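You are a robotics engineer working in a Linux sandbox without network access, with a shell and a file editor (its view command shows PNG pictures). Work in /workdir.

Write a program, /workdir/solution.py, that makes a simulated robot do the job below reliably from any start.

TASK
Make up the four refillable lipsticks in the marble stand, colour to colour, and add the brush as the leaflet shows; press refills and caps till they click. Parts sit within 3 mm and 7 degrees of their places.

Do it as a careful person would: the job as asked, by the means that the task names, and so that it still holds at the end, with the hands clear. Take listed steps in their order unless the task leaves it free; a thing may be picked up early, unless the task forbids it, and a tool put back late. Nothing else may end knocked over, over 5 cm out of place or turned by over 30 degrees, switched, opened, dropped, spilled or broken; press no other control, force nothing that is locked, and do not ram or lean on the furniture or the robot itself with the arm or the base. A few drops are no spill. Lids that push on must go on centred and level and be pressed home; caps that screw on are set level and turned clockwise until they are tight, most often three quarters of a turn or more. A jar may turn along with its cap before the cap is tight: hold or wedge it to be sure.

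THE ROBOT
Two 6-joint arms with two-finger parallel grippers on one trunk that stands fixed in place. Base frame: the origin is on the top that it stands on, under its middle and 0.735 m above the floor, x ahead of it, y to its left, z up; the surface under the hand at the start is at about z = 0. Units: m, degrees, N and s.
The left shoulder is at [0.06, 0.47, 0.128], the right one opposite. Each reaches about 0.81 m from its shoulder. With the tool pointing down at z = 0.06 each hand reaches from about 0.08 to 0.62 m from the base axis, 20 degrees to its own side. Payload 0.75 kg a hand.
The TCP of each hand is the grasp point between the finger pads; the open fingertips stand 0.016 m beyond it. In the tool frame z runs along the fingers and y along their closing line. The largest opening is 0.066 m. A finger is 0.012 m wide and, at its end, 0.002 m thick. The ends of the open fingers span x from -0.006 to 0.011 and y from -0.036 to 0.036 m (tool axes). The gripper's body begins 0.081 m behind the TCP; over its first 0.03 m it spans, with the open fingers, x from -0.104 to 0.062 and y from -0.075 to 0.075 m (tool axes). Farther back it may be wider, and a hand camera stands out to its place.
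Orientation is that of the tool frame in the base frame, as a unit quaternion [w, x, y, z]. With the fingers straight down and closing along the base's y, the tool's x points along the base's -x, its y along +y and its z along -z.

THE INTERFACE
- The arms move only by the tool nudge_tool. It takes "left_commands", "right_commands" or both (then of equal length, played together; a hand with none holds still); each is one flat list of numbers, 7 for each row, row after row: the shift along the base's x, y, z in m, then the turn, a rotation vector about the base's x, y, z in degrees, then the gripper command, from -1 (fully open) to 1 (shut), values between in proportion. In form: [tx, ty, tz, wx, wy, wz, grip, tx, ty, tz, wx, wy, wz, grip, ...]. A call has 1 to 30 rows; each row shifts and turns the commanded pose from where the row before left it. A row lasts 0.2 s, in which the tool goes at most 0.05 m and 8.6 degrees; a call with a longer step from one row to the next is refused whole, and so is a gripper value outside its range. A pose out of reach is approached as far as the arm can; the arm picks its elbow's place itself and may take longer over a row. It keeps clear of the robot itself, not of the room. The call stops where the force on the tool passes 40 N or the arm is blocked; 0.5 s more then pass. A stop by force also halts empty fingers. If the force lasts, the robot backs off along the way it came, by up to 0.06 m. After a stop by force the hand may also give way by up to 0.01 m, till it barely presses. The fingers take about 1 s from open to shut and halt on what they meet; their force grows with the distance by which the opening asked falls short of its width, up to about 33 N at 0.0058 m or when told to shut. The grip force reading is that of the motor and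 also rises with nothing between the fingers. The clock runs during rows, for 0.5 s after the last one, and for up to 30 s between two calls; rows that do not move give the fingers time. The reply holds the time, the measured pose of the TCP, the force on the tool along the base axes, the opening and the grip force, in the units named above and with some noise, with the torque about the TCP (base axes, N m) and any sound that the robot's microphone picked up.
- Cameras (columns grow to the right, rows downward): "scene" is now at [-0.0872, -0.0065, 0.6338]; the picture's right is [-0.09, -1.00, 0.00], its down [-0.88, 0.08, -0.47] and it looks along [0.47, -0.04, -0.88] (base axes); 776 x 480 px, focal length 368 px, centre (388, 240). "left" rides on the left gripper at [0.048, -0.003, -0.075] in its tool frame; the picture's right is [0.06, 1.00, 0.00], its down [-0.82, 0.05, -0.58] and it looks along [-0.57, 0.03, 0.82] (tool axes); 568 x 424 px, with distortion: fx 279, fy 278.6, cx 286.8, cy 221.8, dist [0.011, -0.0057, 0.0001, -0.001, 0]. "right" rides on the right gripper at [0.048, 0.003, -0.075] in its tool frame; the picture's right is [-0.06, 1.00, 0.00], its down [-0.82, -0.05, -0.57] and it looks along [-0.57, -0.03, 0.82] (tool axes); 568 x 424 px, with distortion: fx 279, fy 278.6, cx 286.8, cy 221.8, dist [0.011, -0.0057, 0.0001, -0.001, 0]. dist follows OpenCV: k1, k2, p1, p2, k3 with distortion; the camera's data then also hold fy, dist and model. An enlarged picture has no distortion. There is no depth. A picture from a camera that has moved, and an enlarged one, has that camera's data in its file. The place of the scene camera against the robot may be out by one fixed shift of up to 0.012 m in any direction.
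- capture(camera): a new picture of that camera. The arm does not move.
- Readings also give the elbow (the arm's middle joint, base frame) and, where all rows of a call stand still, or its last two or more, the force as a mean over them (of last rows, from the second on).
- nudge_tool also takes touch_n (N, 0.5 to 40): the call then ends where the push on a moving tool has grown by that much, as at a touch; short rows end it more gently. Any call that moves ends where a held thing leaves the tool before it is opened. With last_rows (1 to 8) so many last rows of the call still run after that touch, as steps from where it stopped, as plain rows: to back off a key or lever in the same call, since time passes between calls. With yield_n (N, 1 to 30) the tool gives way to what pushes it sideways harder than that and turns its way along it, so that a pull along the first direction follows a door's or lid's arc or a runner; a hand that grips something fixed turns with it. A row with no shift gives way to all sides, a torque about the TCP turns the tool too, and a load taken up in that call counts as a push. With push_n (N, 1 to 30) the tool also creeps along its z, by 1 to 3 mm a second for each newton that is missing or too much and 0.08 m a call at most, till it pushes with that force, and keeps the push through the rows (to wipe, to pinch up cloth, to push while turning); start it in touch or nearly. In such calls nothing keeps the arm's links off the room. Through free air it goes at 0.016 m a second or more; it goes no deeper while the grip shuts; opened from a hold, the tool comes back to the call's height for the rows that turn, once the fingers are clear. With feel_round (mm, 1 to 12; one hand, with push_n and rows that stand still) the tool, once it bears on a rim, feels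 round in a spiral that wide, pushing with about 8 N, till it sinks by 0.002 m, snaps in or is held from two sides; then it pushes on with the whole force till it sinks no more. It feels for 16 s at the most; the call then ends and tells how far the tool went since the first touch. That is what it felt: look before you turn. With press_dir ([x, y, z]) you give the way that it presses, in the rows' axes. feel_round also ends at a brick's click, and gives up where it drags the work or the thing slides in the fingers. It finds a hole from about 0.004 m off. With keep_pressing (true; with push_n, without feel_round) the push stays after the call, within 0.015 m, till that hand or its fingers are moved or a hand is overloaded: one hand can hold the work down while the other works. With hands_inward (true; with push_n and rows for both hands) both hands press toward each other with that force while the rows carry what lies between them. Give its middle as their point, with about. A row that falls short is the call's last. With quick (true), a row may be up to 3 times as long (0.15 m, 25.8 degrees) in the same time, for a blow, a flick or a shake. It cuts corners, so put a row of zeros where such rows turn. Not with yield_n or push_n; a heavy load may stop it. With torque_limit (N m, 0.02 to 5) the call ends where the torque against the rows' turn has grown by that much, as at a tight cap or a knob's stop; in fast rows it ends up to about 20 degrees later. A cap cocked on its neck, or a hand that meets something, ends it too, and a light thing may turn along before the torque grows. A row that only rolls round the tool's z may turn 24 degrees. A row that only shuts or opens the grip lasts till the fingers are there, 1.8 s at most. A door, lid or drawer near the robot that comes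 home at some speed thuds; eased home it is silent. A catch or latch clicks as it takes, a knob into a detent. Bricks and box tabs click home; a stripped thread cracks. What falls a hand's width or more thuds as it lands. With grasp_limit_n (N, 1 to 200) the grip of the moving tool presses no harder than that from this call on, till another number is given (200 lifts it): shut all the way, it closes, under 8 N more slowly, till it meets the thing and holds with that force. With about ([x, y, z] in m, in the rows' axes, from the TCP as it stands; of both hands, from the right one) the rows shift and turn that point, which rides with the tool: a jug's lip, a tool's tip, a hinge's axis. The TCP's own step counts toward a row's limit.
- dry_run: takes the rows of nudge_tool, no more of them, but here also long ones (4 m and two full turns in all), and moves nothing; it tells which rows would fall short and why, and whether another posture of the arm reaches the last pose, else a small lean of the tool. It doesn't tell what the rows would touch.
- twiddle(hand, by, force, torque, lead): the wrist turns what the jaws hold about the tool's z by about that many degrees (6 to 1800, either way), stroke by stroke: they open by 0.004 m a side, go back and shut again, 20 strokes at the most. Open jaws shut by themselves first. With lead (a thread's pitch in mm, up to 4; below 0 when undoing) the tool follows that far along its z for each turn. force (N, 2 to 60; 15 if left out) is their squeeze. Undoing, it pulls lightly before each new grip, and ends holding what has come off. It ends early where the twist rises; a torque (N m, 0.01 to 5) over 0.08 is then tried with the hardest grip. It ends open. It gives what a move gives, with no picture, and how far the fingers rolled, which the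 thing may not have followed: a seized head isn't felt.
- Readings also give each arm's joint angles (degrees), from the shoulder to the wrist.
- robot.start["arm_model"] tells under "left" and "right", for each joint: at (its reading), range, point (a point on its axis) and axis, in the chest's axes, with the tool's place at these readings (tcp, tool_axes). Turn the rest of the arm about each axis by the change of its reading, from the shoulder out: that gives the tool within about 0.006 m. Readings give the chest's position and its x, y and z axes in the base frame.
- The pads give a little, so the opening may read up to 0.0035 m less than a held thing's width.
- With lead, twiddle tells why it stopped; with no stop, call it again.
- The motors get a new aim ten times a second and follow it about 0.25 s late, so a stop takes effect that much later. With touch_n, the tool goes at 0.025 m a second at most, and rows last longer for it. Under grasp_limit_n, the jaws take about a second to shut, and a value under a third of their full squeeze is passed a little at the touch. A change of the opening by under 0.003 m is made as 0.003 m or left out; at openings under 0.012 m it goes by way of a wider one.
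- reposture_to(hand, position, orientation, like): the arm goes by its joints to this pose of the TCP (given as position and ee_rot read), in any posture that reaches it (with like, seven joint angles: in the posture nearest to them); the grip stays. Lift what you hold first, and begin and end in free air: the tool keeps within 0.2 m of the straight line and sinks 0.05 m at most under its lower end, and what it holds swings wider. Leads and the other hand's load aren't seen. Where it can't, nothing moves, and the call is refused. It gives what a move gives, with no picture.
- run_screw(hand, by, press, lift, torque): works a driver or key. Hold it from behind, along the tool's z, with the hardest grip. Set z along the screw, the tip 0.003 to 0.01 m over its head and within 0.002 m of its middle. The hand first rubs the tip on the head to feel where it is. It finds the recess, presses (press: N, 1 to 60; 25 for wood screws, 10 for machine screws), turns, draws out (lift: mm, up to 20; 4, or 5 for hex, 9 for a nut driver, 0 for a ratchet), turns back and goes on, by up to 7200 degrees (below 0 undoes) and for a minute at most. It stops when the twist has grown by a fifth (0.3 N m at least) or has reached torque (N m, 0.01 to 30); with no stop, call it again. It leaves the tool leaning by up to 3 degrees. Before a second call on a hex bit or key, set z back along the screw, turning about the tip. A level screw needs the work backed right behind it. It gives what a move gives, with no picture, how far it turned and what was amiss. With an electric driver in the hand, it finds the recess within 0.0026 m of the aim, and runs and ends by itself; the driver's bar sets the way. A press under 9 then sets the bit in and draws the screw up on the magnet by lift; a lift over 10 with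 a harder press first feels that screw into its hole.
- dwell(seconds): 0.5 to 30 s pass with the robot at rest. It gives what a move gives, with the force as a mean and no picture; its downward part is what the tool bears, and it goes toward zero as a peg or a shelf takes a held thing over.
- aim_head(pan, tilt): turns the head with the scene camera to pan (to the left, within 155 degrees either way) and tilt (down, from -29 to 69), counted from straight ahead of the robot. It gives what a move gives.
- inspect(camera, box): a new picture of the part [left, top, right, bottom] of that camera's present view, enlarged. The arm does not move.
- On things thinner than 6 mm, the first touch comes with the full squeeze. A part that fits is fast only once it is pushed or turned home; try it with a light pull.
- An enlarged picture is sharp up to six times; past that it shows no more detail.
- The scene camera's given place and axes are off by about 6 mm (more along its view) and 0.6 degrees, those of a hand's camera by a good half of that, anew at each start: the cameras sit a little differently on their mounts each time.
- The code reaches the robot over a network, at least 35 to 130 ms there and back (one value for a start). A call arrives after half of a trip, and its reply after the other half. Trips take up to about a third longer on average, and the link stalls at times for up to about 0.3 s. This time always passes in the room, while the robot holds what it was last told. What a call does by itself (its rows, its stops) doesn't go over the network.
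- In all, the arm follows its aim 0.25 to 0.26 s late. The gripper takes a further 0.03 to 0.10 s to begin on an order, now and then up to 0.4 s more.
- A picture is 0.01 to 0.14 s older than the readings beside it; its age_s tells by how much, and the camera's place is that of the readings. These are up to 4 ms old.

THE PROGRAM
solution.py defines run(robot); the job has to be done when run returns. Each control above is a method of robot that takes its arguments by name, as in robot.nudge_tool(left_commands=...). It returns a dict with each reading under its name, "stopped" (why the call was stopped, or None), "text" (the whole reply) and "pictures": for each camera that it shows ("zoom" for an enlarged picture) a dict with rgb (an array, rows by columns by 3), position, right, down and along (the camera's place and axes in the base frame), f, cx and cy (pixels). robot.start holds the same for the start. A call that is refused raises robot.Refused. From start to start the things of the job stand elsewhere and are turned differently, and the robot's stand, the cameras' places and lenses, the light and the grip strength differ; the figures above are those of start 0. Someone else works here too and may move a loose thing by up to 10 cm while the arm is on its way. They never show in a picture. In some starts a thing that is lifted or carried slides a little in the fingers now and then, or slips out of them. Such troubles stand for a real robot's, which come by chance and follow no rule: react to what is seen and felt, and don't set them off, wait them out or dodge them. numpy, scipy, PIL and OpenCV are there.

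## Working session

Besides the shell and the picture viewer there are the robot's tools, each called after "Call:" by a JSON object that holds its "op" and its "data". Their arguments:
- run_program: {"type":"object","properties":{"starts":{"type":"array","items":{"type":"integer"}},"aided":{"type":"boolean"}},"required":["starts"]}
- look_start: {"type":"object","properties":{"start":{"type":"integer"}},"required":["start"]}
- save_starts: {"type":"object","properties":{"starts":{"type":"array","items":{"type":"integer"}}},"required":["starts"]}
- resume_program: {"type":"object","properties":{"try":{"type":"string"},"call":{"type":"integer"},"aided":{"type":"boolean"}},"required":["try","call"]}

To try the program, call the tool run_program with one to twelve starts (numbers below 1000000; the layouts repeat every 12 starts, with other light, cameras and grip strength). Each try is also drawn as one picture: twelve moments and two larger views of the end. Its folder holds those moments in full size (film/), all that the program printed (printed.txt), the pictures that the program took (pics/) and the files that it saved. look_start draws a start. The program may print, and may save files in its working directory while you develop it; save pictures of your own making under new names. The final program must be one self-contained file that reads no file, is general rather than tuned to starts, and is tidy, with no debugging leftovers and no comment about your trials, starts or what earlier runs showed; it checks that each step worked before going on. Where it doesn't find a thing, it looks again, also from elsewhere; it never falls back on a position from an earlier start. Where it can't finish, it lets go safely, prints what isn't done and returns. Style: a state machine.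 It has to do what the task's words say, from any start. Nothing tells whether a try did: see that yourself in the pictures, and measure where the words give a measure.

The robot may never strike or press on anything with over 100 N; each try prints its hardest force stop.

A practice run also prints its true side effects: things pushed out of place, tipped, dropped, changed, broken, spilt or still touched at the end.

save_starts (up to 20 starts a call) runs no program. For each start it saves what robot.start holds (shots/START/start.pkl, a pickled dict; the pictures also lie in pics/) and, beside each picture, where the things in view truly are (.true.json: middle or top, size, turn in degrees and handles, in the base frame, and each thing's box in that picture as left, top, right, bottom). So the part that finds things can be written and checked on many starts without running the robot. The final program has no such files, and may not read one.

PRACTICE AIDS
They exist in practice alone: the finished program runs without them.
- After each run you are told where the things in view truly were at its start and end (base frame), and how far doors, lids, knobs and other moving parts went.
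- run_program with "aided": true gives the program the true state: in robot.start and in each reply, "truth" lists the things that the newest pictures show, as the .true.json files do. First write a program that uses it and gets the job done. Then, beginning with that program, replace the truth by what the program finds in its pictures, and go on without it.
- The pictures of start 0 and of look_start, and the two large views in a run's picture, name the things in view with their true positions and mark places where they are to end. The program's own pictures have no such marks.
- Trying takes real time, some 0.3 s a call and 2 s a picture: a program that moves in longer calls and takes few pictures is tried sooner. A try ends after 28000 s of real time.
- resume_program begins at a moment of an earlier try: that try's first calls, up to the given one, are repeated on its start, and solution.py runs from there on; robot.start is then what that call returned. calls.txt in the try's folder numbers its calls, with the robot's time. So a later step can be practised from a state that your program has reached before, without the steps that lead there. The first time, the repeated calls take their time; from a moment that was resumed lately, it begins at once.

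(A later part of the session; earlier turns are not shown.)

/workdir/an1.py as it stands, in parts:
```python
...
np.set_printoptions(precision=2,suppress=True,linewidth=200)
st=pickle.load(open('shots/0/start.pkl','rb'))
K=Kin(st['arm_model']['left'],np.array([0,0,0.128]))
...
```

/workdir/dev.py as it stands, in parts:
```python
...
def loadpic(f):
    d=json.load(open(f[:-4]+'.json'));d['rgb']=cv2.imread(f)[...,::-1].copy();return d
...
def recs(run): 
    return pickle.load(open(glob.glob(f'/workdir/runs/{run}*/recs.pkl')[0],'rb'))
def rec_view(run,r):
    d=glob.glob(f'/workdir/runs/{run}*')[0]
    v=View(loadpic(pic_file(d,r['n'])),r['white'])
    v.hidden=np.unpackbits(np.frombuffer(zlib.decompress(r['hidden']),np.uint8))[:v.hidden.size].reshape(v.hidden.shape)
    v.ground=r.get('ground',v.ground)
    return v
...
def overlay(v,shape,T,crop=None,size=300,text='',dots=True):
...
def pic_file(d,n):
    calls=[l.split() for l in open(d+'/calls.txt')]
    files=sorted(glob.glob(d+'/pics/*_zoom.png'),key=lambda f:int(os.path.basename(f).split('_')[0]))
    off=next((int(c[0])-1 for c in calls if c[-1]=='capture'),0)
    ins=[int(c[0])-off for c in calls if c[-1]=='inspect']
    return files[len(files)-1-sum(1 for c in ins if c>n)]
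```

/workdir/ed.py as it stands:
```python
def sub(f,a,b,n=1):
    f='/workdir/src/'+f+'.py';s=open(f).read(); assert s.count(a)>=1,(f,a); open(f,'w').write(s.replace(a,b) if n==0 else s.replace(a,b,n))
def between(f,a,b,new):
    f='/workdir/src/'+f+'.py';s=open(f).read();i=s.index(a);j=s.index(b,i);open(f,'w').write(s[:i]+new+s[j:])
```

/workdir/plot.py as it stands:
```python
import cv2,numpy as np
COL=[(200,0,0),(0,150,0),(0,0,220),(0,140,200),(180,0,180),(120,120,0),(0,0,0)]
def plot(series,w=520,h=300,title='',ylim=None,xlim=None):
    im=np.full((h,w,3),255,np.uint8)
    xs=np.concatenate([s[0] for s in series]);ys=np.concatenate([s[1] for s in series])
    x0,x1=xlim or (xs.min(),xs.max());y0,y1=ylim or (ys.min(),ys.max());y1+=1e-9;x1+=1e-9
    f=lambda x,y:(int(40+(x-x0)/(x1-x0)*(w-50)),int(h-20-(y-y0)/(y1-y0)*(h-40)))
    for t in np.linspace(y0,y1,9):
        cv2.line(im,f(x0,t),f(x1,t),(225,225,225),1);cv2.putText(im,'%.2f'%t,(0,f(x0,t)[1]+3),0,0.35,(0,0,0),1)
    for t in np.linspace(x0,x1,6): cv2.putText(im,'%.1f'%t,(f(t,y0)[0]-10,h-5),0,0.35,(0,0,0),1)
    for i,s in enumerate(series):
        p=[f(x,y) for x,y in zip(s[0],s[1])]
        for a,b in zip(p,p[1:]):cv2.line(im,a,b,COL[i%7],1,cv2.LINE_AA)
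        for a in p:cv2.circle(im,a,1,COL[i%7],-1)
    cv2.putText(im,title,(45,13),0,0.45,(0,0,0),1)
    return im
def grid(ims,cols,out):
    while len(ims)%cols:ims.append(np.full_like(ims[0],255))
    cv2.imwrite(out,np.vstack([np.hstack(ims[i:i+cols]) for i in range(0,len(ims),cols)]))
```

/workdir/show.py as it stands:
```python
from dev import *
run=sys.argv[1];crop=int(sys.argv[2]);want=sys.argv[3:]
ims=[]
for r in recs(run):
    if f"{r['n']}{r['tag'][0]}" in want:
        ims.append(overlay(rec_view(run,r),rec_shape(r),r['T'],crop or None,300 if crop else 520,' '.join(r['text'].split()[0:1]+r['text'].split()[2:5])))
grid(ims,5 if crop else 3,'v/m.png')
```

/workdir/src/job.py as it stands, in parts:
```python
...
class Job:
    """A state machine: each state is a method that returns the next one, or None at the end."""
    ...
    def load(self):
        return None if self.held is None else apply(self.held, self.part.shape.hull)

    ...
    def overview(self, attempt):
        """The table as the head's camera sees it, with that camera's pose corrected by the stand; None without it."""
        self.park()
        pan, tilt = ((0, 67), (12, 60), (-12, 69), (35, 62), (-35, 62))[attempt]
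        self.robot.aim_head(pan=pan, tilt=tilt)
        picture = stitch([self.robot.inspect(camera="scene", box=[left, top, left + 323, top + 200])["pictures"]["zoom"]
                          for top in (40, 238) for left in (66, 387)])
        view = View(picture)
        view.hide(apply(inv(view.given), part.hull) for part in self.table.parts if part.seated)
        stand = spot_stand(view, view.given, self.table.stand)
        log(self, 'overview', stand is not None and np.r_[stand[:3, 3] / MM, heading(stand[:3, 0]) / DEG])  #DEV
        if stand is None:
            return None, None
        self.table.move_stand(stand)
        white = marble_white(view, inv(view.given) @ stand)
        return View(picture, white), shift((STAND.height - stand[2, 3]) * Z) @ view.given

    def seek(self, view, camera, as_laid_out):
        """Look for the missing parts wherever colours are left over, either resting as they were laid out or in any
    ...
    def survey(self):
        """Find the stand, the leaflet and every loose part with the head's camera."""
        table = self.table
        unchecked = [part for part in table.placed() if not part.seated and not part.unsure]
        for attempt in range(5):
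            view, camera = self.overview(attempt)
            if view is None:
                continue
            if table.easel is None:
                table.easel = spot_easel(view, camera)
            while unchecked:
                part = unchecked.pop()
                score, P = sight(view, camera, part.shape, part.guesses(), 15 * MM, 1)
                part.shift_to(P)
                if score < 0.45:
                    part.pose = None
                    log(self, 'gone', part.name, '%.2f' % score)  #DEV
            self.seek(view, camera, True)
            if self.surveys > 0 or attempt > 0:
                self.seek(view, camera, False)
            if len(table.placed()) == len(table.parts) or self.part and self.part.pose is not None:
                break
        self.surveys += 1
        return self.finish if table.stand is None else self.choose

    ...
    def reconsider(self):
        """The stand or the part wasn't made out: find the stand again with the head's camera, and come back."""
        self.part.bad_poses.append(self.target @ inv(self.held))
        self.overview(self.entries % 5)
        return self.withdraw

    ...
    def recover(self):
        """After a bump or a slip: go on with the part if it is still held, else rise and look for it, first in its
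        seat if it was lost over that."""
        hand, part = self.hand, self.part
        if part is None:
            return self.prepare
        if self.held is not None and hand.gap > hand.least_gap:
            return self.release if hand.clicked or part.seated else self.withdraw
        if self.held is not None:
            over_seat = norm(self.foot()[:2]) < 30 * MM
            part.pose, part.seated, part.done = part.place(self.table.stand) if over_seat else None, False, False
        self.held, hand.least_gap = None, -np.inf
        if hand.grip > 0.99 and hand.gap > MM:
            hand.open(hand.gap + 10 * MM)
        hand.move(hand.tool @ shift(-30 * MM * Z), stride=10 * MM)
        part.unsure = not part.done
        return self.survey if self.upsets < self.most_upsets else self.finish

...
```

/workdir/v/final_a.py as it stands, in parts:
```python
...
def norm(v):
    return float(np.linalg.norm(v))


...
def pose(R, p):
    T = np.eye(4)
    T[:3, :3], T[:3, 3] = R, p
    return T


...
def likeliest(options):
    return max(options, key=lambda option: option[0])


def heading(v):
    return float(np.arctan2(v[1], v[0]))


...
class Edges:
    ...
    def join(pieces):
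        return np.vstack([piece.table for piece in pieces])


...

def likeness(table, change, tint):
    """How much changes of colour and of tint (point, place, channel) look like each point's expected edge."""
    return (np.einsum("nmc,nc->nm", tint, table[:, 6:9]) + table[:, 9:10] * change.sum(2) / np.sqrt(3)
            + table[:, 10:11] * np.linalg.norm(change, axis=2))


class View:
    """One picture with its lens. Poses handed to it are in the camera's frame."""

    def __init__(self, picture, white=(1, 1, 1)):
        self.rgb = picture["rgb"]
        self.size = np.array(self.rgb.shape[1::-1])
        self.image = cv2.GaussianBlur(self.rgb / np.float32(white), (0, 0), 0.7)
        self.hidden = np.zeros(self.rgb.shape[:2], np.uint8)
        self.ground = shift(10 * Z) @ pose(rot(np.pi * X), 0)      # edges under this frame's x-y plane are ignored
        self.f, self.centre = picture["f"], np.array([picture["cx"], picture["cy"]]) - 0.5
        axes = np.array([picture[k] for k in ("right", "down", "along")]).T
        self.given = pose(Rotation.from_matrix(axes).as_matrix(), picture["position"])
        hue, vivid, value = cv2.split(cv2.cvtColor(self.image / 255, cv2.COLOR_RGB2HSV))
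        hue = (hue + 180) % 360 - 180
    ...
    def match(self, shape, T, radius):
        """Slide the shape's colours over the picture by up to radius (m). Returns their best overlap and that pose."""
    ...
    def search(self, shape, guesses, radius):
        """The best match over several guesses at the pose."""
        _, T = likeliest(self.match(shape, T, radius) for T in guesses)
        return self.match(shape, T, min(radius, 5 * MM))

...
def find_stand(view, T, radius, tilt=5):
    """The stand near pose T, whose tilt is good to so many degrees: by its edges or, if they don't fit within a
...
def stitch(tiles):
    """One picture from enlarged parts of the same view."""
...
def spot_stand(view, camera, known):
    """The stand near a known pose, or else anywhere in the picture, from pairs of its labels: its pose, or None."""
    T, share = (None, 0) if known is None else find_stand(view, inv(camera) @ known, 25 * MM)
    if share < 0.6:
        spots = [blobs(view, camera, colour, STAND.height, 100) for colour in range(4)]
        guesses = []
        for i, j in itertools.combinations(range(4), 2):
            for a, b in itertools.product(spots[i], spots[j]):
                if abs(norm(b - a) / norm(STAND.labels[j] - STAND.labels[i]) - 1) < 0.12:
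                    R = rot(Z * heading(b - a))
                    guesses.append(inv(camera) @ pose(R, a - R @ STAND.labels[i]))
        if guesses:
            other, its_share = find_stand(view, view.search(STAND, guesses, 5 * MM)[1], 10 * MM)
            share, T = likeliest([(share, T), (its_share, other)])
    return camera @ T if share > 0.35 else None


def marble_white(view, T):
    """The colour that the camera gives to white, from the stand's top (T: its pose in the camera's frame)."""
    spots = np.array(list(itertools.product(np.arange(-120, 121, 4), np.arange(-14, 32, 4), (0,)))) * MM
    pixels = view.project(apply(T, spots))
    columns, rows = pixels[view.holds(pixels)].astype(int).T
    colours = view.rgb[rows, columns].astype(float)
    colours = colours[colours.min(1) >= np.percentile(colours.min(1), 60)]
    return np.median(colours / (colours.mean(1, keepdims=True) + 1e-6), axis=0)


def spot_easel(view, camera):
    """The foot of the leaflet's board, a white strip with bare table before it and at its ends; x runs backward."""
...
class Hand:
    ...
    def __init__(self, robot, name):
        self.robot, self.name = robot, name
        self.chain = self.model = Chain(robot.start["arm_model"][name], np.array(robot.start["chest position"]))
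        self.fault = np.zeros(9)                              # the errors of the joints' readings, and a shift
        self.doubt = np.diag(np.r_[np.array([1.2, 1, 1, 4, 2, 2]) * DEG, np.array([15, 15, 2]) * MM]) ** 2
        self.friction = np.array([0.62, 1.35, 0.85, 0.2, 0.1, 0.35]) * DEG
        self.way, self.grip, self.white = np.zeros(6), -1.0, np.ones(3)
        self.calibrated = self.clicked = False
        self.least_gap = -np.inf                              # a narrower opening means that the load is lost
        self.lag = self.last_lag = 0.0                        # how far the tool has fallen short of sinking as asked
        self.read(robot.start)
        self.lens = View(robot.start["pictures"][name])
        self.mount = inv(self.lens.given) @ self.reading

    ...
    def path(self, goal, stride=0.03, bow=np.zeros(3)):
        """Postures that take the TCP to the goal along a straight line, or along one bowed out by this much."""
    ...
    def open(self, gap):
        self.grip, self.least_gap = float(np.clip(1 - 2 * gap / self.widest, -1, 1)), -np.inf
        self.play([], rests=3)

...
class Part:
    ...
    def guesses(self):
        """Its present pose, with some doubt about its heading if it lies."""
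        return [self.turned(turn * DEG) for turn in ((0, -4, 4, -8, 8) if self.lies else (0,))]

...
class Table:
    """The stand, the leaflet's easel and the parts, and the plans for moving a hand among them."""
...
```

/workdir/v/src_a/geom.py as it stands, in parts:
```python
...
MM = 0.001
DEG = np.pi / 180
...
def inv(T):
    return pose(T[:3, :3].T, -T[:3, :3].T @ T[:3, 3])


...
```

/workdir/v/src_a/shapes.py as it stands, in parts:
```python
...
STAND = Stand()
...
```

View /workdir/v/m.png

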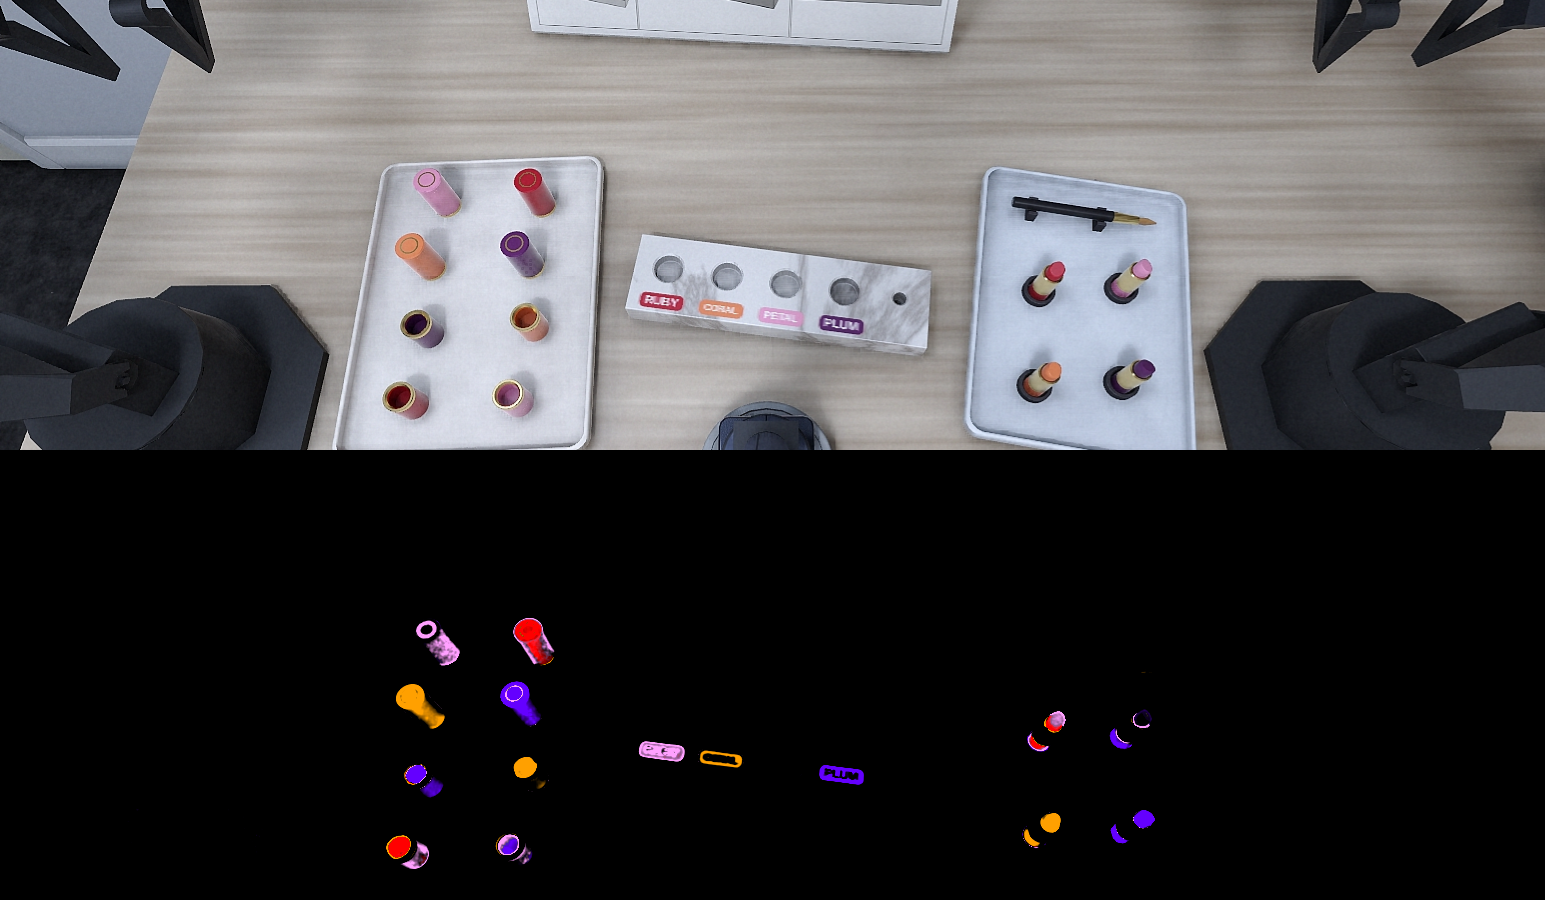

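```bash
cd /workdir && cat > wb.py <<'EOF'
from dev import *
def rough(rgb,q=97):
    c=cv2.resize(rgb,None,fx=0.25,fy=0.25,interpolation=cv2.INTER_AREA).reshape(-1,3).astype(float)
    c=c[c.min(1)>=np.percentile(c.min(1),q)]
    return np.median(c/(c.mean(1,keepdims=True)+1e-6),axis=0)
seen=set()
for d in sorted(glob.glob('runs/0[12][0-9]_start*')):
    k=int(d.split('start')[1])
    if k in seen or not os.path.exists(d+'/recs.pkl') or int(d[5:8]) not in (18,19,20,21,29): continue
    files=sorted(glob.glob(d+'/pics/*_zoom.png'))[:9]
    tiles=[loadpic(f) for f in files]
    head=[t for t in tiles if t['position'][2]>0.55][:4]
    if len(head)<4: continue
    seen.add(k)
    P=stitch(head); w0=rough(P['rgb'])
    v=View(P,w0); S=spot_stand(v,v.given,None)
    w=marble_white(v,inv(v.given)@S)
    v1=View(P,w)
    out='%2d head rough %s marble %s  fit raw %.2f rough %.2f marble %.2f'%(k,w0,w,*[find_stand(x,inv(v.given)@S,10*MM)[1] for x in (View(P),v,v1)])
    R=pickle.load(open(d+'/recs.pkl','rb'))
    for h in ('right','left'):
        rs=[r for r in R if r['hand']==h and r['tag']=='stand']
        if rs and k!=36:
            p=loadpic(pic_file(d,rs[0]['n']))
            out+=' | %s %s %s %s'%(h[0],rough(p['rgb']),rs[-1]['white'],rs[0]['text'].split()[3])
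    print(out)
EOF
OMP_NUM_THREADS=1 python3 wb.py
```

```text
 0 head rough [1.02 1.01 0.97] marble [1.   1.01 0.99]  fit raw 0.82 rough 0.76 marble 0.81 | r [0.99 1.01 1.  ] [0.99 1.01 1.01] 0.86 | l [1.   1.01 0.99] [0.99 1.   1.  ] 0.83
 1 head rough [1.03 1.   0.97] marble [1.01 1.   0.99]  fit raw 0.83 rough 0.78 marble 0.83 | r [1.01 0.99 1.  ] [1.01 0.99 1.01] 0.69 | l [1.   1.   1.01] [1.   1.   1.01] 0.88
 3 head rough [1.03 1.   0.98] marble [1.01 1.   0.99]  fit raw 0.81 rough 0.75 marble 0.81 | r [0.99 1.   1.01] [1. 1. 1.] 0.82 | l [0.99 1.   1.01] [0.99 1.   1.01] 0.81
 9 head rough [1.06 1.   0.95] marble [1.04 1.   0.96]  fit raw 0.74 rough 0.77 marble 0.80 | r [1.04 1.   0.97] [1.04 1.   0.96] 0.78 | l [1.03 1.   0.97] [1.03 1.   0.97] 0.75
 2 head rough [0.99 1.01 1.  ] marble [0.98 1.01 1.02]  fit raw 0.80 rough 0.80 marble 0.85 | r [1.   1.   1.01] [1.   1.   1.01] 0.75 | l [1.02 1.   0.99] [1.02 1.   0.99] 0.85
 4 head rough [0.99 1.   1.  ] marble [0.98 1.   1.02]  fit raw 0.72 rough 0.74 marble 0.81 | r [1.01 1.   0.99] [1.   1.   1.01] 0.76 | l [0.98 1.   1.02] [0.98 1.   1.03] 0.82
 5 head rough [1.03 1.01 0.96] marble [1.03 1.   0.97]  fit raw 0.76 rough 0.79 marble 0.82 | r [1.01 1.01 0.99] [1.01 1.   0.99] 0.80 | l [1.04 1.   0.96] [1.04 1.   0.96] 0.75
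 6 head rough [1.02 1.   0.98] marble [1.01 1.   0.99]  fit raw 0.81 rough 0.76 marble 0.81 | r [0.98 1.   1.02] [0.98 1.   1.02] 0.74 | l [1.   1.01 0.99] [1.   1.01 0.99] 0.83
 7 head rough [1.05 1.   0.95] marble [1.04 1.   0.96]  fit raw 0.77 rough 0.80 marble 0.83 | r [1.01 1.   0.99] [1.02 1.   0.99] 0.91 | l [1.01 1.01 0.99] [1.01 1.   0.98] 0.84
 8 head rough [1.03 1.   0.97] marble [1.02 1.   0.98]  fit raw 0.83 rough 0.80 marble 0.84 | r [1.02 1.   0.98] [1.02 1.   0.98] 0.89 | l [0.98 1.   1.02] [0.98 1.   1.02] 0.87
12 head rough [1.05 0.98 0.97] marble [1.03 0.98 0.99]  fit raw 0.83 rough 0.79 marble 0.84 | r [1.06 1.   0.94] [1.07 1.   0.93] 0.73 | l [1.07 0.99 0.94] [1.07 0.99 0.94] 0.70
13 head rough [0.97 1.   1.03] marble [0.95 1.   1.04]  fit raw 0.66 rough 0.79 marble 0.83 | r [1.03 1.   0.97] [1.03 1.   0.96] 0.80 | l [0.99 1.   1.01] [0.99 1.   1.01] 0.86
14 head rough [0.99 0.99 1.02] marble [0.97 0.99 1.03]  fit raw 0.54 rough 0.68 marble 0.76 | r [1. 1. 1.] [1.   0.98 1.02] 0.24 | l [0.99 0.99 1.02] [0.99 0.98 1.02] 0.68
15 head rough [0.97 0.99 1.04] marble [0.95 0.99 1.06]  fit raw 0.54 rough 0.77 marble 0.82 | r [0.97 0.99 1.04] [0.96 0.99 1.05] 0.59 | l [0.96 0.99 1.05] [0.96 0.99 1.06] 0.60
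16 head rough [1.01 1.01 0.98] marble [1.   1.01 0.99]  fit raw 0.84 rough 0.79 marble 0.84 | r [1.03 1.   0.97] [1.03 1.   0.97] 0.82 | l [1.01 1.01 0.98] [1.01 1.01 0.98] 0.83
17 head rough [1.04 0.99 0.97] marble [1.03 0.99 0.98]  fit raw 0.79 rough 0.79 marble 0.84 | r [1.02 1.   0.97] [1.05 0.99 0.96] 0.74 | l [1.04 0.99 0.96] [1.05 0.99 0.96] 0.69
18 head rough [1.01 0.99 0.99] marble [1.   0.99 1.01]  fit raw 0.77 rough 0.75 marble 0.80 | r [1. 1. 1.] [1.   0.99 1.01] 0.25 | l [1.03 0.99 0.98] [1.02 0.99 0.99] 0.86
19 head rough [1.01 1.   0.99] marble [0.99 1.   1.  ]  fit raw 0.81 rough 0.78 marble 0.81 | r [0.98 1.   1.02] [0.98 0.99 1.02] 0.77 | l [1.02 1.   0.99] [1.02 0.99 0.99] 0.80
20 head rough [1.08 1.   0.92] marble [1.06 1.   0.93]  fit raw 0.64 rough 0.80 marble 0.82 | r [1.01 1.   0.99] [1.01 1.   0.99] 0.81 | l [1.02 1.   0.97] [1.03 1.   0.97] 0.81
21 head rough [1. 1. 1.] marble [1. 1. 1.]  fit raw 0.72 rough 0.72 marble 0.72 | r [0.96 1.   1.03] [0.97 1.   1.03] 0.73 | l [1.05 0.98 0.96] [1.06 0.98 0.95] 0.69
22 head rough [1.   0.99 1.01] marble [0.99 0.98 1.03]  fit raw 0.67 rough 0.76 marble 0.81 | r [1.02 1.01 0.98] [1.01 1.   0.98] 0.82 | l [1.01 0.99 1.  ] [1.   0.99 1.  ] 0.83
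23 head rough [0.96 1.01 1.04] marble [0.94 1.01 1.05]  fit raw 0.56 rough 0.75 marble 0.81 | r [1.01 1.   0.99] [1.01 1.   0.99] 0.80 | l [1.02 1.   0.98] [1.02 1.   0.98] 0.83
24 head rough [1.02 0.99 0.99] marble [1.01 0.99 1.  ]  fit raw 0.82 rough 0.79 marble 0.83 | r [1.03 1.   0.96] [1.04 1.   0.96] 0.79 | l [1.01 1.   0.99] [1.02 1.   0.99] 0.83
25 head rough [1.03 0.99 0.98] marble [1.02 0.99 0.99]  fit raw 0.83 rough 0.77 marble 0.82 | r [1.01 0.99 1.  ] [1.01 0.99 1.  ] 0.87 | l [1.05 0.99 0.96] [1.05 0.99 0.96] 0.73
26 head rough [1.   0.99 1.01] marble [0.99 0.99 1.02]  fit raw 0.72 rough 0.77 marble 0.82 | r [1.01 0.99 1.  ] [1.01 0.98 1.  ] 0.74 | l [1.02 0.99 0.99] [1.02 0.99 0.99] 0.83
27 head rough [1.   1.   1.01] marble [0.98 0.99 1.03]  fit raw 0.71 rough 0.75 marble 0.81 | r [1.   0.99 1.01] [1.   0.99 1.01] 0.86 | l [1.03 0.98 0.98] [1.03 0.98 0.98] 0.79
28 head rough [0.98 1.01 1.01] marble [0.97 1.   1.03]  fit raw 0.72 rough 0.77 marble 0.84 | r [1.02 0.99 0.99] [1.02 0.99 0.99] 0.93 | l [1.01 1.   0.99] [1.01 1.   0.99] 0.89
29 head rough [1.03 0.99 0.98] marble [1.01 0.99 1.  ]  fit raw 0.81 rough 0.76 marble 0.82 | r [1.   0.99 1.  ] [1.01 0.99 1.  ] 0.81 | l [1.03 0.99 0.98] [1.03 0.99 0.98] 0.87
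30 head rough [1.02 1.   0.99] marble [1.01 0.99 1.  ]  fit raw 0.83 rough 0.80 marble 0.84 | r [0.99 1.01 1.  ] [0.99 1.   1.  ] 0.90 | l [1.01 1.   0.99] [1.01 1.   0.99] 0.88
31 head rough [0.99 1.   1.02] marble [0.97 1.   1.03]  fit raw 0.67 rough 0.76 marble 0.81 | r [1. 1. 1.] [1.   0.99 1.  ] 0.89 | l [1.   0.99 1.01] [1.   0.99 1.01] 0.87
32 head rough [1.01 0.99 0.99] marble [1.   0.99 1.01]  fit raw 0.82 rough 0.80 marble 0.84 | r [0.96 1.   1.03] [0.97 1.   1.03] 0.75 | l [1.   1.   0.99] [1.   1.   0.99] 0.86
33 head rough [1.   0.99 1.01] marble [0.98 0.99 1.03]  fit raw 0.65 rough 0.74 marble 0.82 | r [1.02 0.99 0.99] [1.02 0.99 0.99] 0.87 | l [1.   0.99 1.01] [1.01 0.99 1.  ] 0.85
34 head rough [1.   0.99 1.01] marble [0.99 0.99 1.02]  fit raw 0.68 rough 0.72 marble 0.80 | r [1.04 0.98 0.97] [1.05 0.98 0.97] 0.76 | l [1.01 0.99 0.99] [1.01 0.99 1.  ] 0.87
35 head rough [1.03 1.   0.97] marble [1.02 1.   0.98]  fit raw 0.84 rough 0.80 marble 0.84 | r [0.99 1.   1.01] [1. 1. 1.] 0.83 | l [1.01 1.   0.99] [1.01 1.   0.99] 0.86
36 head rough [0.97 0.99 1.04] marble [0.96 0.99 1.06]  fit raw 0.52 rough 0.71 marble 0.79
37 head rough [1.01 1.   0.99] marble [1. 1. 1.]  fit raw 0.84 rough 0.79 marble 0.84 | r [1.01 1.   1.  ] [1.01 1.   0.99] 0.86 | l [1.01 0.99 1.  ] [1.01 0.99 1.  ] 0.85
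38 head rough [1.02 1.   0.98] marble [1.01 1.   0.99]  fit raw 0.84 rough 0.80 marble 0.84 | r [1.   0.99 1.01] [1.   0.99 1.  ] 0.86 | l [1.02 0.99 0.98] [1.03 0.99 0.98] 0.82
39 head rough [1.02 0.99 0.98] marble [1.01 0.99 1.  ]  fit raw 0.79 rough 0.74 marble 0.79 | r [1.03 0.99 0.98] [1.03 0.99 0.98] 0.84 | l [1.01 0.99 1.  ] [1.01 0.99 1.  ] 0.83
40 head rough [1. 1. 1.] marble [0.99 1.   1.01]  fit raw 0.80 rough 0.79 marble 0.85 | r [1.04 0.99 0.97] [1.04 0.99 0.97] 0.78 | l [1.02 1.   0.98] [1.02 1.   0.98] 0.80
41 head rough [1.04 0.99 0.97] marble [1.03 0.99 0.98]  fit raw 0.82 rough 0.75 marble 0.80 | r [0.98 0.99 1.03] [0.98 0.99 1.03] 0.66 | l [1.   0.98 1.01] [1.   0.98 1.02] 0.81
42 head rough [1.07 0.99 0.94] marble [1.06 0.99 0.95]  fit raw 0.73 rough 0.81 marble 0.84 | r [1.04 0.99 0.97] [1.04 0.99 0.97] 0.75 | l [1.04 0.99 0.97] [1.04 0.99 0.97] 0.85
43 head rough [0.99 0.99 1.03] marble [0.98 0.98 1.04]  fit raw 0.62 rough 0.80 marble 0.83 | r [0.93 0.99 1.08] [0.93 0.99 1.08] 0.57 | l [1.07 0.97 0.96] [1.07 0.97 0.96] 0.80
```

```bash
cd /workdir && cat > wb2.py <<'EOF'
from dev import *
ims=[]
for run in ('020_start14','020_start18','029_start43'):
    rs=[r for r in recs(run) if r['tag']=='stand' and r['hand']=='right'][:3]
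    for r in rs:
        ims.append(overlay(rec_view(run,r),STAND,r['T'],None,520,run[-2:]+' '+r['text']))
grid(ims,3,'v/m.png')
EOF
OMP_NUM_THREADS=1 python3 wb2.py
```

```text
(no output)
```

View /workdir/v/m.png

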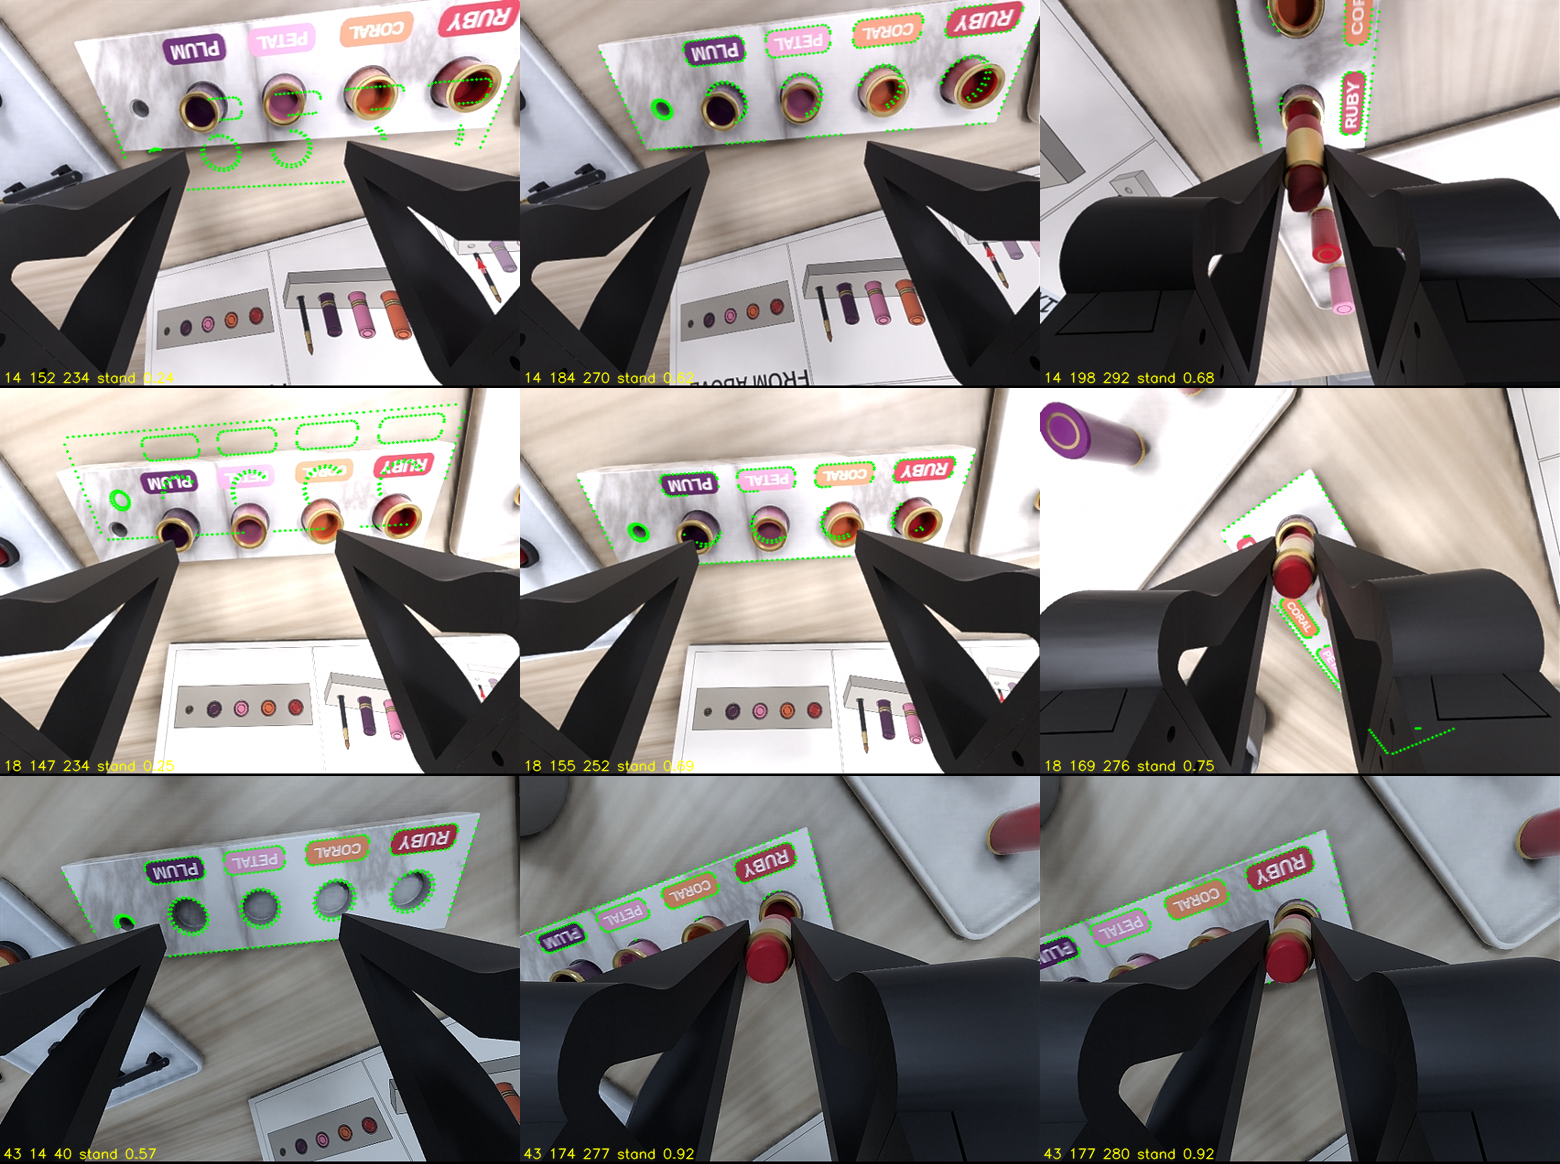

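```bash
cd /workdir && python3 - <<'EOF'
from ed import sub
sub('vision', '''def likeness(table, change, tint):''', '''def cast_of(colours, share):
    """The colour cast of the whitest share of these colours."""
    colours = colours[colours.min(1) >= np.quantile(colours.min(1), 1 - share)].astype(float) + 1
    return np.median(colours / colours.mean(1, keepdims=True), axis=0)


def likeness(table, change, tint):''')
sub('vision', '''    """One picture with its lens. Poses handed to it are in the camera's frame."""

    def __init__(self, picture, white=(1, 1, 1)):
        self.rgb = picture["rgb"]
''', '''    """One picture with its lens. Poses handed to it are in the camera's frame. Unless the camera's white is given,
    the picture's brightest things that aren't overexposed count as white."""

    def __init__(self, picture, white=None):
        self.rgb = picture["rgb"]
        if white is None:
            colours = self.rgb[::4, ::4].reshape(-1, 3)
            white = cast_of(colours * (colours.max(1, keepdims=True) < 250), 0.03)
''')
sub('find', '''    colours = view.rgb[rows, columns].astype(float)
    colours = colours[colours.min(1) >= np.percentile(colours.min(1), 60)]
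    return np.median(colours / (colours.mean(1, keepdims=True) + 1e-6), axis=0)
''', '''    return cast_of(view.rgb[rows, columns], 0.4)
''')
sub('find', '''                    guesses.append(inv(camera) @ pose(R, a - R @ STAND.labels[i]))
        if guesses:
            other, its_share = find_stand(view, view.search(STAND, guesses, 5 * MM)[1], 10 * MM)
            share, T = likeliest([(share, T), (its_share, other)])
    return camera @ T if share > 0.35 else None
''', '''                    guesses.append(view.match(STAND, inv(camera) @ pose(R, a - R @ STAND.labels[i]), 5 * MM))
        for _, guess in sorted(guesses, key=lambda match: -match[0])[:6]:
            if share < 0.7:
                share, T = likeliest([(share, T), find_stand(view, guess, 10 * MM)[::-1]])
    view.share = share  #DEV
    return camera @ T if share > 0.4 else None
''')
sub('arm', '''self.way, self.grip, self.white = np.zeros(6), -1.0, np.ones(3)''', '''self.way, self.grip, self.white = np.zeros(6), -1.0, None''')
sub('job', '''np.r_[stand[:3, 3] / MM, heading(stand[:3, 0]) / DEG])  #DEV''', '''np.r_[stand[:3, 3] / MM, heading(stand[:3, 0]) / DEG], '%.2f' % view.share)  #DEV''')
sub('job', '''        pan, tilt = ((0, 67), (12, 60), (-12, 69), (35, 62), (-35, 62))[attempt]
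''', '''        pan, tilt = ((0, 67), (12, 60), (-12, 69), (35, 62), (-35, 62))[attempt % 5]
''')
sub('job', '''        self.overview(self.entries % 5)''', '''        self.overview(self.entries)''')
sub('job', '''            view, camera = self.overview(attempt)
            if view is None:''', '''            view, camera = self.overview(attempt + (0 if self.part else self.upsets % 3))
            if view is None:''')
sub('job', '''        """After a bump or a slip: go on with the part if it is still held, else rise and look for it, first in its
        seat if it was lost over that."""
        hand, part = self.hand, self.part
        if part is None:
            return self.prepare
''', '''        """After a bump or a slip: go on with the part if it is still held, else rise and look for it, first in its
        seat if it was lost over that. Before the first part, begin afresh."""
        hand, part = self.hand, self.part
        if part is None:
            self.table, self.surveys = Table(self.table.hands), 0
            return self.prepare
''')
EOF
sed -n '/^470 /,/^500 /p' runs/029_start33/log.txt | cut -c1-170 | grep -v " push \| travel " | head -60
```

```text
470 706 stand 0.98
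470 706 off [0.3 0.2 -0.4 -0.0 0.2 -0.1]
470 706 check ruby cap 0.85 [0.2 0.1 -1.1 0.2 0.1 0.0]
470 706 choose 
470 706 plan brush cost 2.61 right lean 55
472 713 approach 
476 720 part 0.73 [0.7 1.0 -2.6 -0.7 0.0 0.6]
478 722 part 0.78 [0.4 -0.3 -1.5 -1.0 0.0 0.0]
478 722 grasp 
480 726 at [0.5 -0.5 0.3 0.1 -0.1 -0.1]
481 727 shut 8.5 32.8
481 727 carry 
484 731 held 0.88 [-0.1 0.1 -3.9 -0.1 -0.7 -0.2]
484 731 use cost 0.23 True
485 737 over [54.0 -19.2 139.0 72.0 38.7 85.3]
485 737 align 
486 737 same 0.83 0.86 [0.1 -0.2 -0.2 0.1 0.0 0.1]
486 737 held 0.83 [-0.0 -0.0 0.0 -0.0 -0.0 0.0]
486 737 stand 0.88
486 737 off [1.2 -15.0 0.8 0.0 0.1 0.1]
486 737 foot [0.7 -2.9 80.2] [1.9 -17.9 81.1] tilt 2.0
489 741 same 0.81 0.81 [-2.9 0.1 2.9 -0.1 -1.2 -0.1]
489 741 held 0.81 [-0.0 0.0 0.0 -0.0 -0.0 0.0]
489 741 stand 0.85
489 741 STAND MOVED [1.5 -18.9 -1.1 -0.6 0.1 -0.0]
489 741 off [-0.1 -0.7 0.3 0.6 -0.1 0.0]
489 741 foot [0.9 -0.1 7.1] [-0.5 18.7 7.4] tilt 0.8
492 745 same 0.66 0.81 [1.6 -0.5 4.6 0.2 2.4 0.2]
492 745 held 0.66 [-0.0 0.0 0.0 -0.0 -0.0 0.0]
492 745 stand 0.99
492 745 off [0.0 -0.2 -0.1 -0.1 -0.0 -0.0]
492 745 foot [-1.3 -1.1 5.8] [-1.3 -1.4 5.7] tilt 0.5
492 745 aim 
493 747 corrected [-0.3 -0.0 3.2]
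495 749 lower 
499 754 press 
```

```bash
cd /workdir && OMP_NUM_THREADS=1 python3 show.py 029_start33 0 486s 489s 492s
```

```text
(no output)
```

View /workdir/v/m.png

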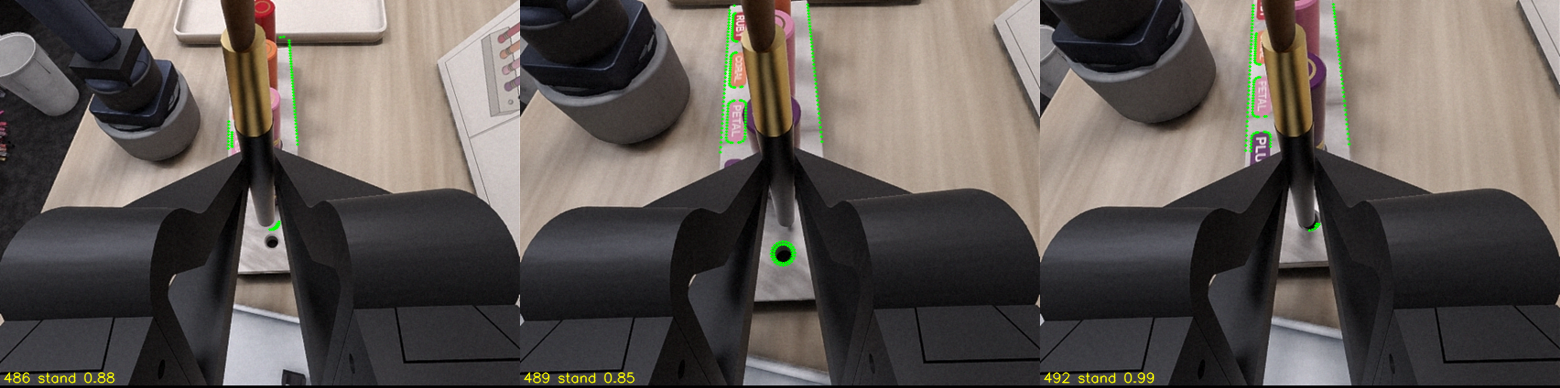

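```bash
cd /workdir && cat > ts.py <<'EOF'
from dev import *
import types
out=[]
def log(job,tag,*t,**k): out.append((tag,)+t)
part,parts=int(sys.argv[1]),int(sys.argv[2]); amp=float(sys.argv[3])
runs={}
for d in sorted(glob.glob('runs/0[12][0-9]_start*')):
    if int(d[5:8]) in (18,19,20,21,29): runs[int(d.split('start')[1])]=d
start=pickle.load(open('shots/0/start.pkl','rb'))
for k,d in sorted(runs.items())[part::parts]:
    tiles=[loadpic(f) for f in sorted(glob.glob(d+'/pics/*_zoom.png'))[:9]]
    head=[t for t in tiles if t['position'][2]>0.55][:4]
    rng=np.random.default_rng(k+int(amp*1000))
    w=cast_of(stitch(head)['rgb'][::4,::4].reshape(-1,3),0.03)
    s=rng.choice([-1,1])*amp
    gain=(np.array([1+s,1+rng.uniform(-.02,.02),1-s])/w*rng.uniform(0.75,1.25)) if amp else np.ones(3)
    it=iter([dict(t,rgb=np.uint8(np.clip(t['rgb']*gain,0,255))) for t in head]*9)
    robot=types.SimpleNamespace(start=start,aim_head=lambda **k:None,inspect=lambda **k:{'pictures':{'zoom':next(it)}})
    job=Job(robot); out.clear(); t=time.time()
    view,camera=job.overview(0)
    if view is None: print(k,gain,'NO STAND');continue
    job.table.easel=spot_easel(view,camera)
    job.seek(view,camera,True)
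    ref={}
    for l in open(d+'/log.txt'):
        w=l.replace('[',' ').replace(']',' ').split()
        if w[2]=='plan': break
        if w[2]=='found':
            n=1 if w[3]=='brush' else 2
            ref.setdefault(' '.join(w[3:3+n]),np.array(w[4+n:7+n],float))
    bad=[p.name+(' missing' if p.pose is None else ' off %.0f'%norm(p.middle/MM-ref.get(p.name,0))) for p in job.table.parts if p.pose is None or norm((p.middle/MM-ref.get(p.name,0))[:2])>8]
    sc=sorted((float(o[2]),o[1]) for o in out if o[0]=='found')
    print(k,gain,'stand',out[0][1].round(),out[0][2],'easel',job.table.easel is not None,'low',sc[:2],bad,'%.0fs'%(time.time()-t),flush=True)
EOF
export OMP_NUM_THREADS=1; (python3 ts.py 0 2 0.09 > v/a.txt 2>&1 &) ; timeout 570 python3 ts.py 1 2 0.09 > v/b.txt 2>&1; sleep 5; cat v/a.txt v/b.txt
```

```text
Traceback (most recent call last):
  File "/workdir/ts.py", line 20, in <module>
    view,camera=job.overview(0)
                ~~~~~~~~~~~~^^^
  File "src/job.py", line 187, in overview
    log(self, 'overview', stand is not None and np.r_[stand[:3, 3] / MM, heading(stand[:3, 0]) / DEG], '%.2f' % view.share)  #DEV
    ^^^
NameError: name 'log' is not defined
Traceback (most recent call last):
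  File "/workdir/ts.py", line 20, in <module>
    view,camera=job.overview(0)
                ~~~~~~~~~~~~^^^
  File "src/job.py", line 187, in overview
    log(self, 'overview', stand is not None and np.r_[stand[:3, 3] / MM, heading(stand[:3, 0]) / DEG], '%.2f' % view.share)  #DEV
    ^^^
NameError: name 'log' is not defined
```

```bash
cd /workdir && sed -i 's/^part,parts=/import dev; dev.log=log\npart,parts=/' ts.py; export OMP_NUM_THREADS=1; (python3 ts.py 0 2 0.09 > v/a.txt 2>&1 &) ; timeout 570 python3 ts.py 1 2 0.09 > v/b.txt 2>&1; sleep 5; cat v/a.txt v/b.txt
```

```text
0 [1.08 1.01 0.94] stand [151. -16.  28. -98.] 0.76 easel True low [(0.66, 'petal case'), (0.72, 'ruby case')] [] 29s
2 [0.85 0.9  1.01] stand [ 165.  -32.   27. -105.] 0.80 easel True low [(0.55, 'petal case'), (0.77, 'ruby case')] [] 23s
4 [1.02 1.12 1.21] stand [ 95. -24.  35. -89.] 0.77 easel True low [(0.64, 'petal case'), (0.68, 'ruby case')] [] 19s
6 [1.1  1.03 0.95] stand [ 162.  -18.   40. -102.] 0.77 easel True low [(0.58, 'petal case'), (0.71, 'ruby case')] [] 27s
8 [0.69 0.8  0.89] stand [ 169.  -39.   42. -104.] 0.79 easel True low [(0.65, 'petal case'), (0.7, 'ruby case')] [] 25s
12 [1.01 1.19 1.3 ] stand [150.  -1.  27. -98.] 0.70 easel True low [(0.67, 'petal case'), (0.74, 'petal refill')] [] 26s
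14 [0.95 0.87 0.77] stand [ 158.  -28.   19. -105.] 0.70 easel True low [(0.56, 'petal case'), (0.66, 'ruby case')] [] 20s
16 [0.88 0.79 0.75] stand [ 99. -37.  24. -89.] 0.80 easel True low [(0.59, 'ruby case'), (0.66, 'petal case')] [] 21s
18 [0.73 0.82 0.89] stand [ 153.  -23.   23. -102.] 0.75 easel True low [(0.53, 'petal case'), (0.64, 'ruby case')] [] 19s
20 [1.12 1.11 1.09] stand [ 165.  -26.   33. -104.] 0.82 easel True low [(0.58, 'petal case'), (0.71, 'plum case')] [] 35s
22 [1.05 1.18 1.24] stand [116. -19.  29. -85.] 0.45 easel False low [(0.49, 'petal refill'), (0.51, 'ruby refill')] ['petal case missing', 'petal refill off 359', 'petal cap missing'] 36s
24 [0.86 0.96 1.07] stand [147. -11.  24. -98.] 0.80 easel True low [(0.65, 'petal case'), (0.72, 'plum case')] [] 32s
26 [1.12 1.26 1.33] stand [ 151.  -35.   29. -104.] 0.50 easel False low [(0.46, 'petal case'), (0.47, 'petal refill')] ['petal case off 166', 'petal refill off 378', 'petal cap missing'] 31s
28 [0.82 0.9  0.96] stand [114. -34.  25. -89.] 0.76 easel True low [(0.66, 'ruby case'), (0.67, 'petal case')] [] 22s
30 [0.78 0.86 0.97] stand [ 155.  -17.   32. -103.] 0.79 easel True low [(0.56, 'petal case'), (0.65, 'ruby case')] [] 23s
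32 [1.01 0.93 0.86] stand [ 176.  -28.   34. -104.] 0.81 easel True low [(0.62, 'petal case'), (0.7, 'ruby case')] [] 27s
34 [1.35 1.26 1.12] stand [125. -27.  37. -85.] 0.74 easel True low [(0.48, 'coral cap'), (0.6, 'petal cap')] ['petal case missing', 'plum cap missing', 'coral cap off 368'] 36s
36 [0.73 0.81 0.82] stand [145.  -5.  40. -98.] 0.70 easel True low [(0.62, 'petal case'), (0.7, 'petal refill')] ['coral case off 25'] 26s
38 [1.03 0.97 0.9 ] stand [ 159.  -21.   24. -105.] 0.80 easel True low [(0.58, 'petal case'), (0.63, 'ruby case')] [] 20s
40 [0.98 0.89 0.82] stand [109. -26.  26. -89.] 0.80 easel True low [(0.66, 'petal case'), (0.68, 'ruby case')] [] 30s
42 [1.15 1.14 1.09] stand [ 164.  -45.   41. -103.] 0.77 easel True low [(0.53, 'petal case'), (0.7, 'ruby case')] [] 25s
1 [1.23 1.18 1.08] stand [ 164.  -17.   27. -112.] 0.80 easel True low [(0.65, 'petal case'), (0.73, 'plum case')] [] 29s
3 [1.04 0.98 0.91] stand [136.  -7.  38. -88.] 0.76 easel True low [(0.59, 'petal case'), (0.71, 'plum case')] [] 24s
5 [0.76 0.87 0.98] stand [156. -44.  38. -76.] 0.78 easel True low [(0.63, 'petal case'), (0.65, 'plum case')] [] 25s
7 [0.87 1.01 1.16] stand [ 161.  -32.   25. -117.] 0.80 easel True low [(0.67, 'petal case'), (0.73, 'plum case')] [] 28s
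9 [1.04 1.01 0.97] stand [130. -25.  33. -80.] 0.77 easel True low [(0.49, 'petal case'), (0.72, 'ruby case')] [] 47s
13 [0.95 0.83 0.75] stand [ 145.  -25.   29. -112.] 0.80 easel True low [(0.67, 'petal case'), (0.73, 'plum case')] [] 29s
15 [0.75 0.82 0.84] stand [124. -10.  33. -87.] 0.76 easel True low [(0.6, 'petal case'), (0.71, 'petal refill')] [] 35s
17 [0.88 1.01 1.13] stand [164. -22.  33. -76.] 0.78 easel True low [(0.56, 'petal case'), (0.63, 'plum case')] [] 24s
19 [1.22 1.14 1.03] stand [ 152.  -18.   34. -117.] 0.80 easel True low [(0.64, 'petal case'), (0.69, 'plum case')] [] 33s
21 [0.91 0.99 1.09] NO STAND
23 [0.78 0.8  0.87] stand [134. -20.  25. -74.] 0.75 easel True low [(0.58, 'petal case'), (0.71, 'ruby case')] [] 27s
25 [1.08 1.04 0.95] stand [ 141.  -32.   29. -112.] 0.78 easel True low [(0.64, 'petal case'), (0.68, 'plum case')] [] 24s
27 [0.96 1.04 1.14] stand [128. -12.  45. -87.] 0.76 easel True low [(0.59, 'petal case'), (0.73, 'plum cap')] [] 32s
29 [1.03 1.18 1.29] stand [171. -26.  33. -76.] 0.60 easel True low [(0.57, 'petal refill'), (0.61, 'petal case')] [] 37s
31 [1.07 1.16 1.24] stand [ 148.  -29.   34. -118.] 0.59 easel True low [(0.67, 'petal case'), (0.72, 'plum case')] [] 36s
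33 [0.79 0.85 0.92] stand [123. -25.  25. -80.] 0.73 easel True low [(0.63, 'petal case'), (0.66, 'ruby case')] [] 24s
35 [0.83 0.95 1.06] stand [132. -15.  34. -74.] 0.79 easel True low [(0.6, 'petal case'), (0.77, 'plum case')] [] 31s
37 [0.97 0.89 0.83] stand [ 158.  -27.   29. -112.] 0.79 easel True low [(0.6, 'petal case'), (0.71, 'plum case')] [] 23s
39 [1.28 1.19 1.11] stand [134.  -6.  22. -86.] 0.77 easel False low [(0.7, 'plum case'), (0.74, 'plum refill')] ['petal case missing', 'plum cap missing'] 38s
```

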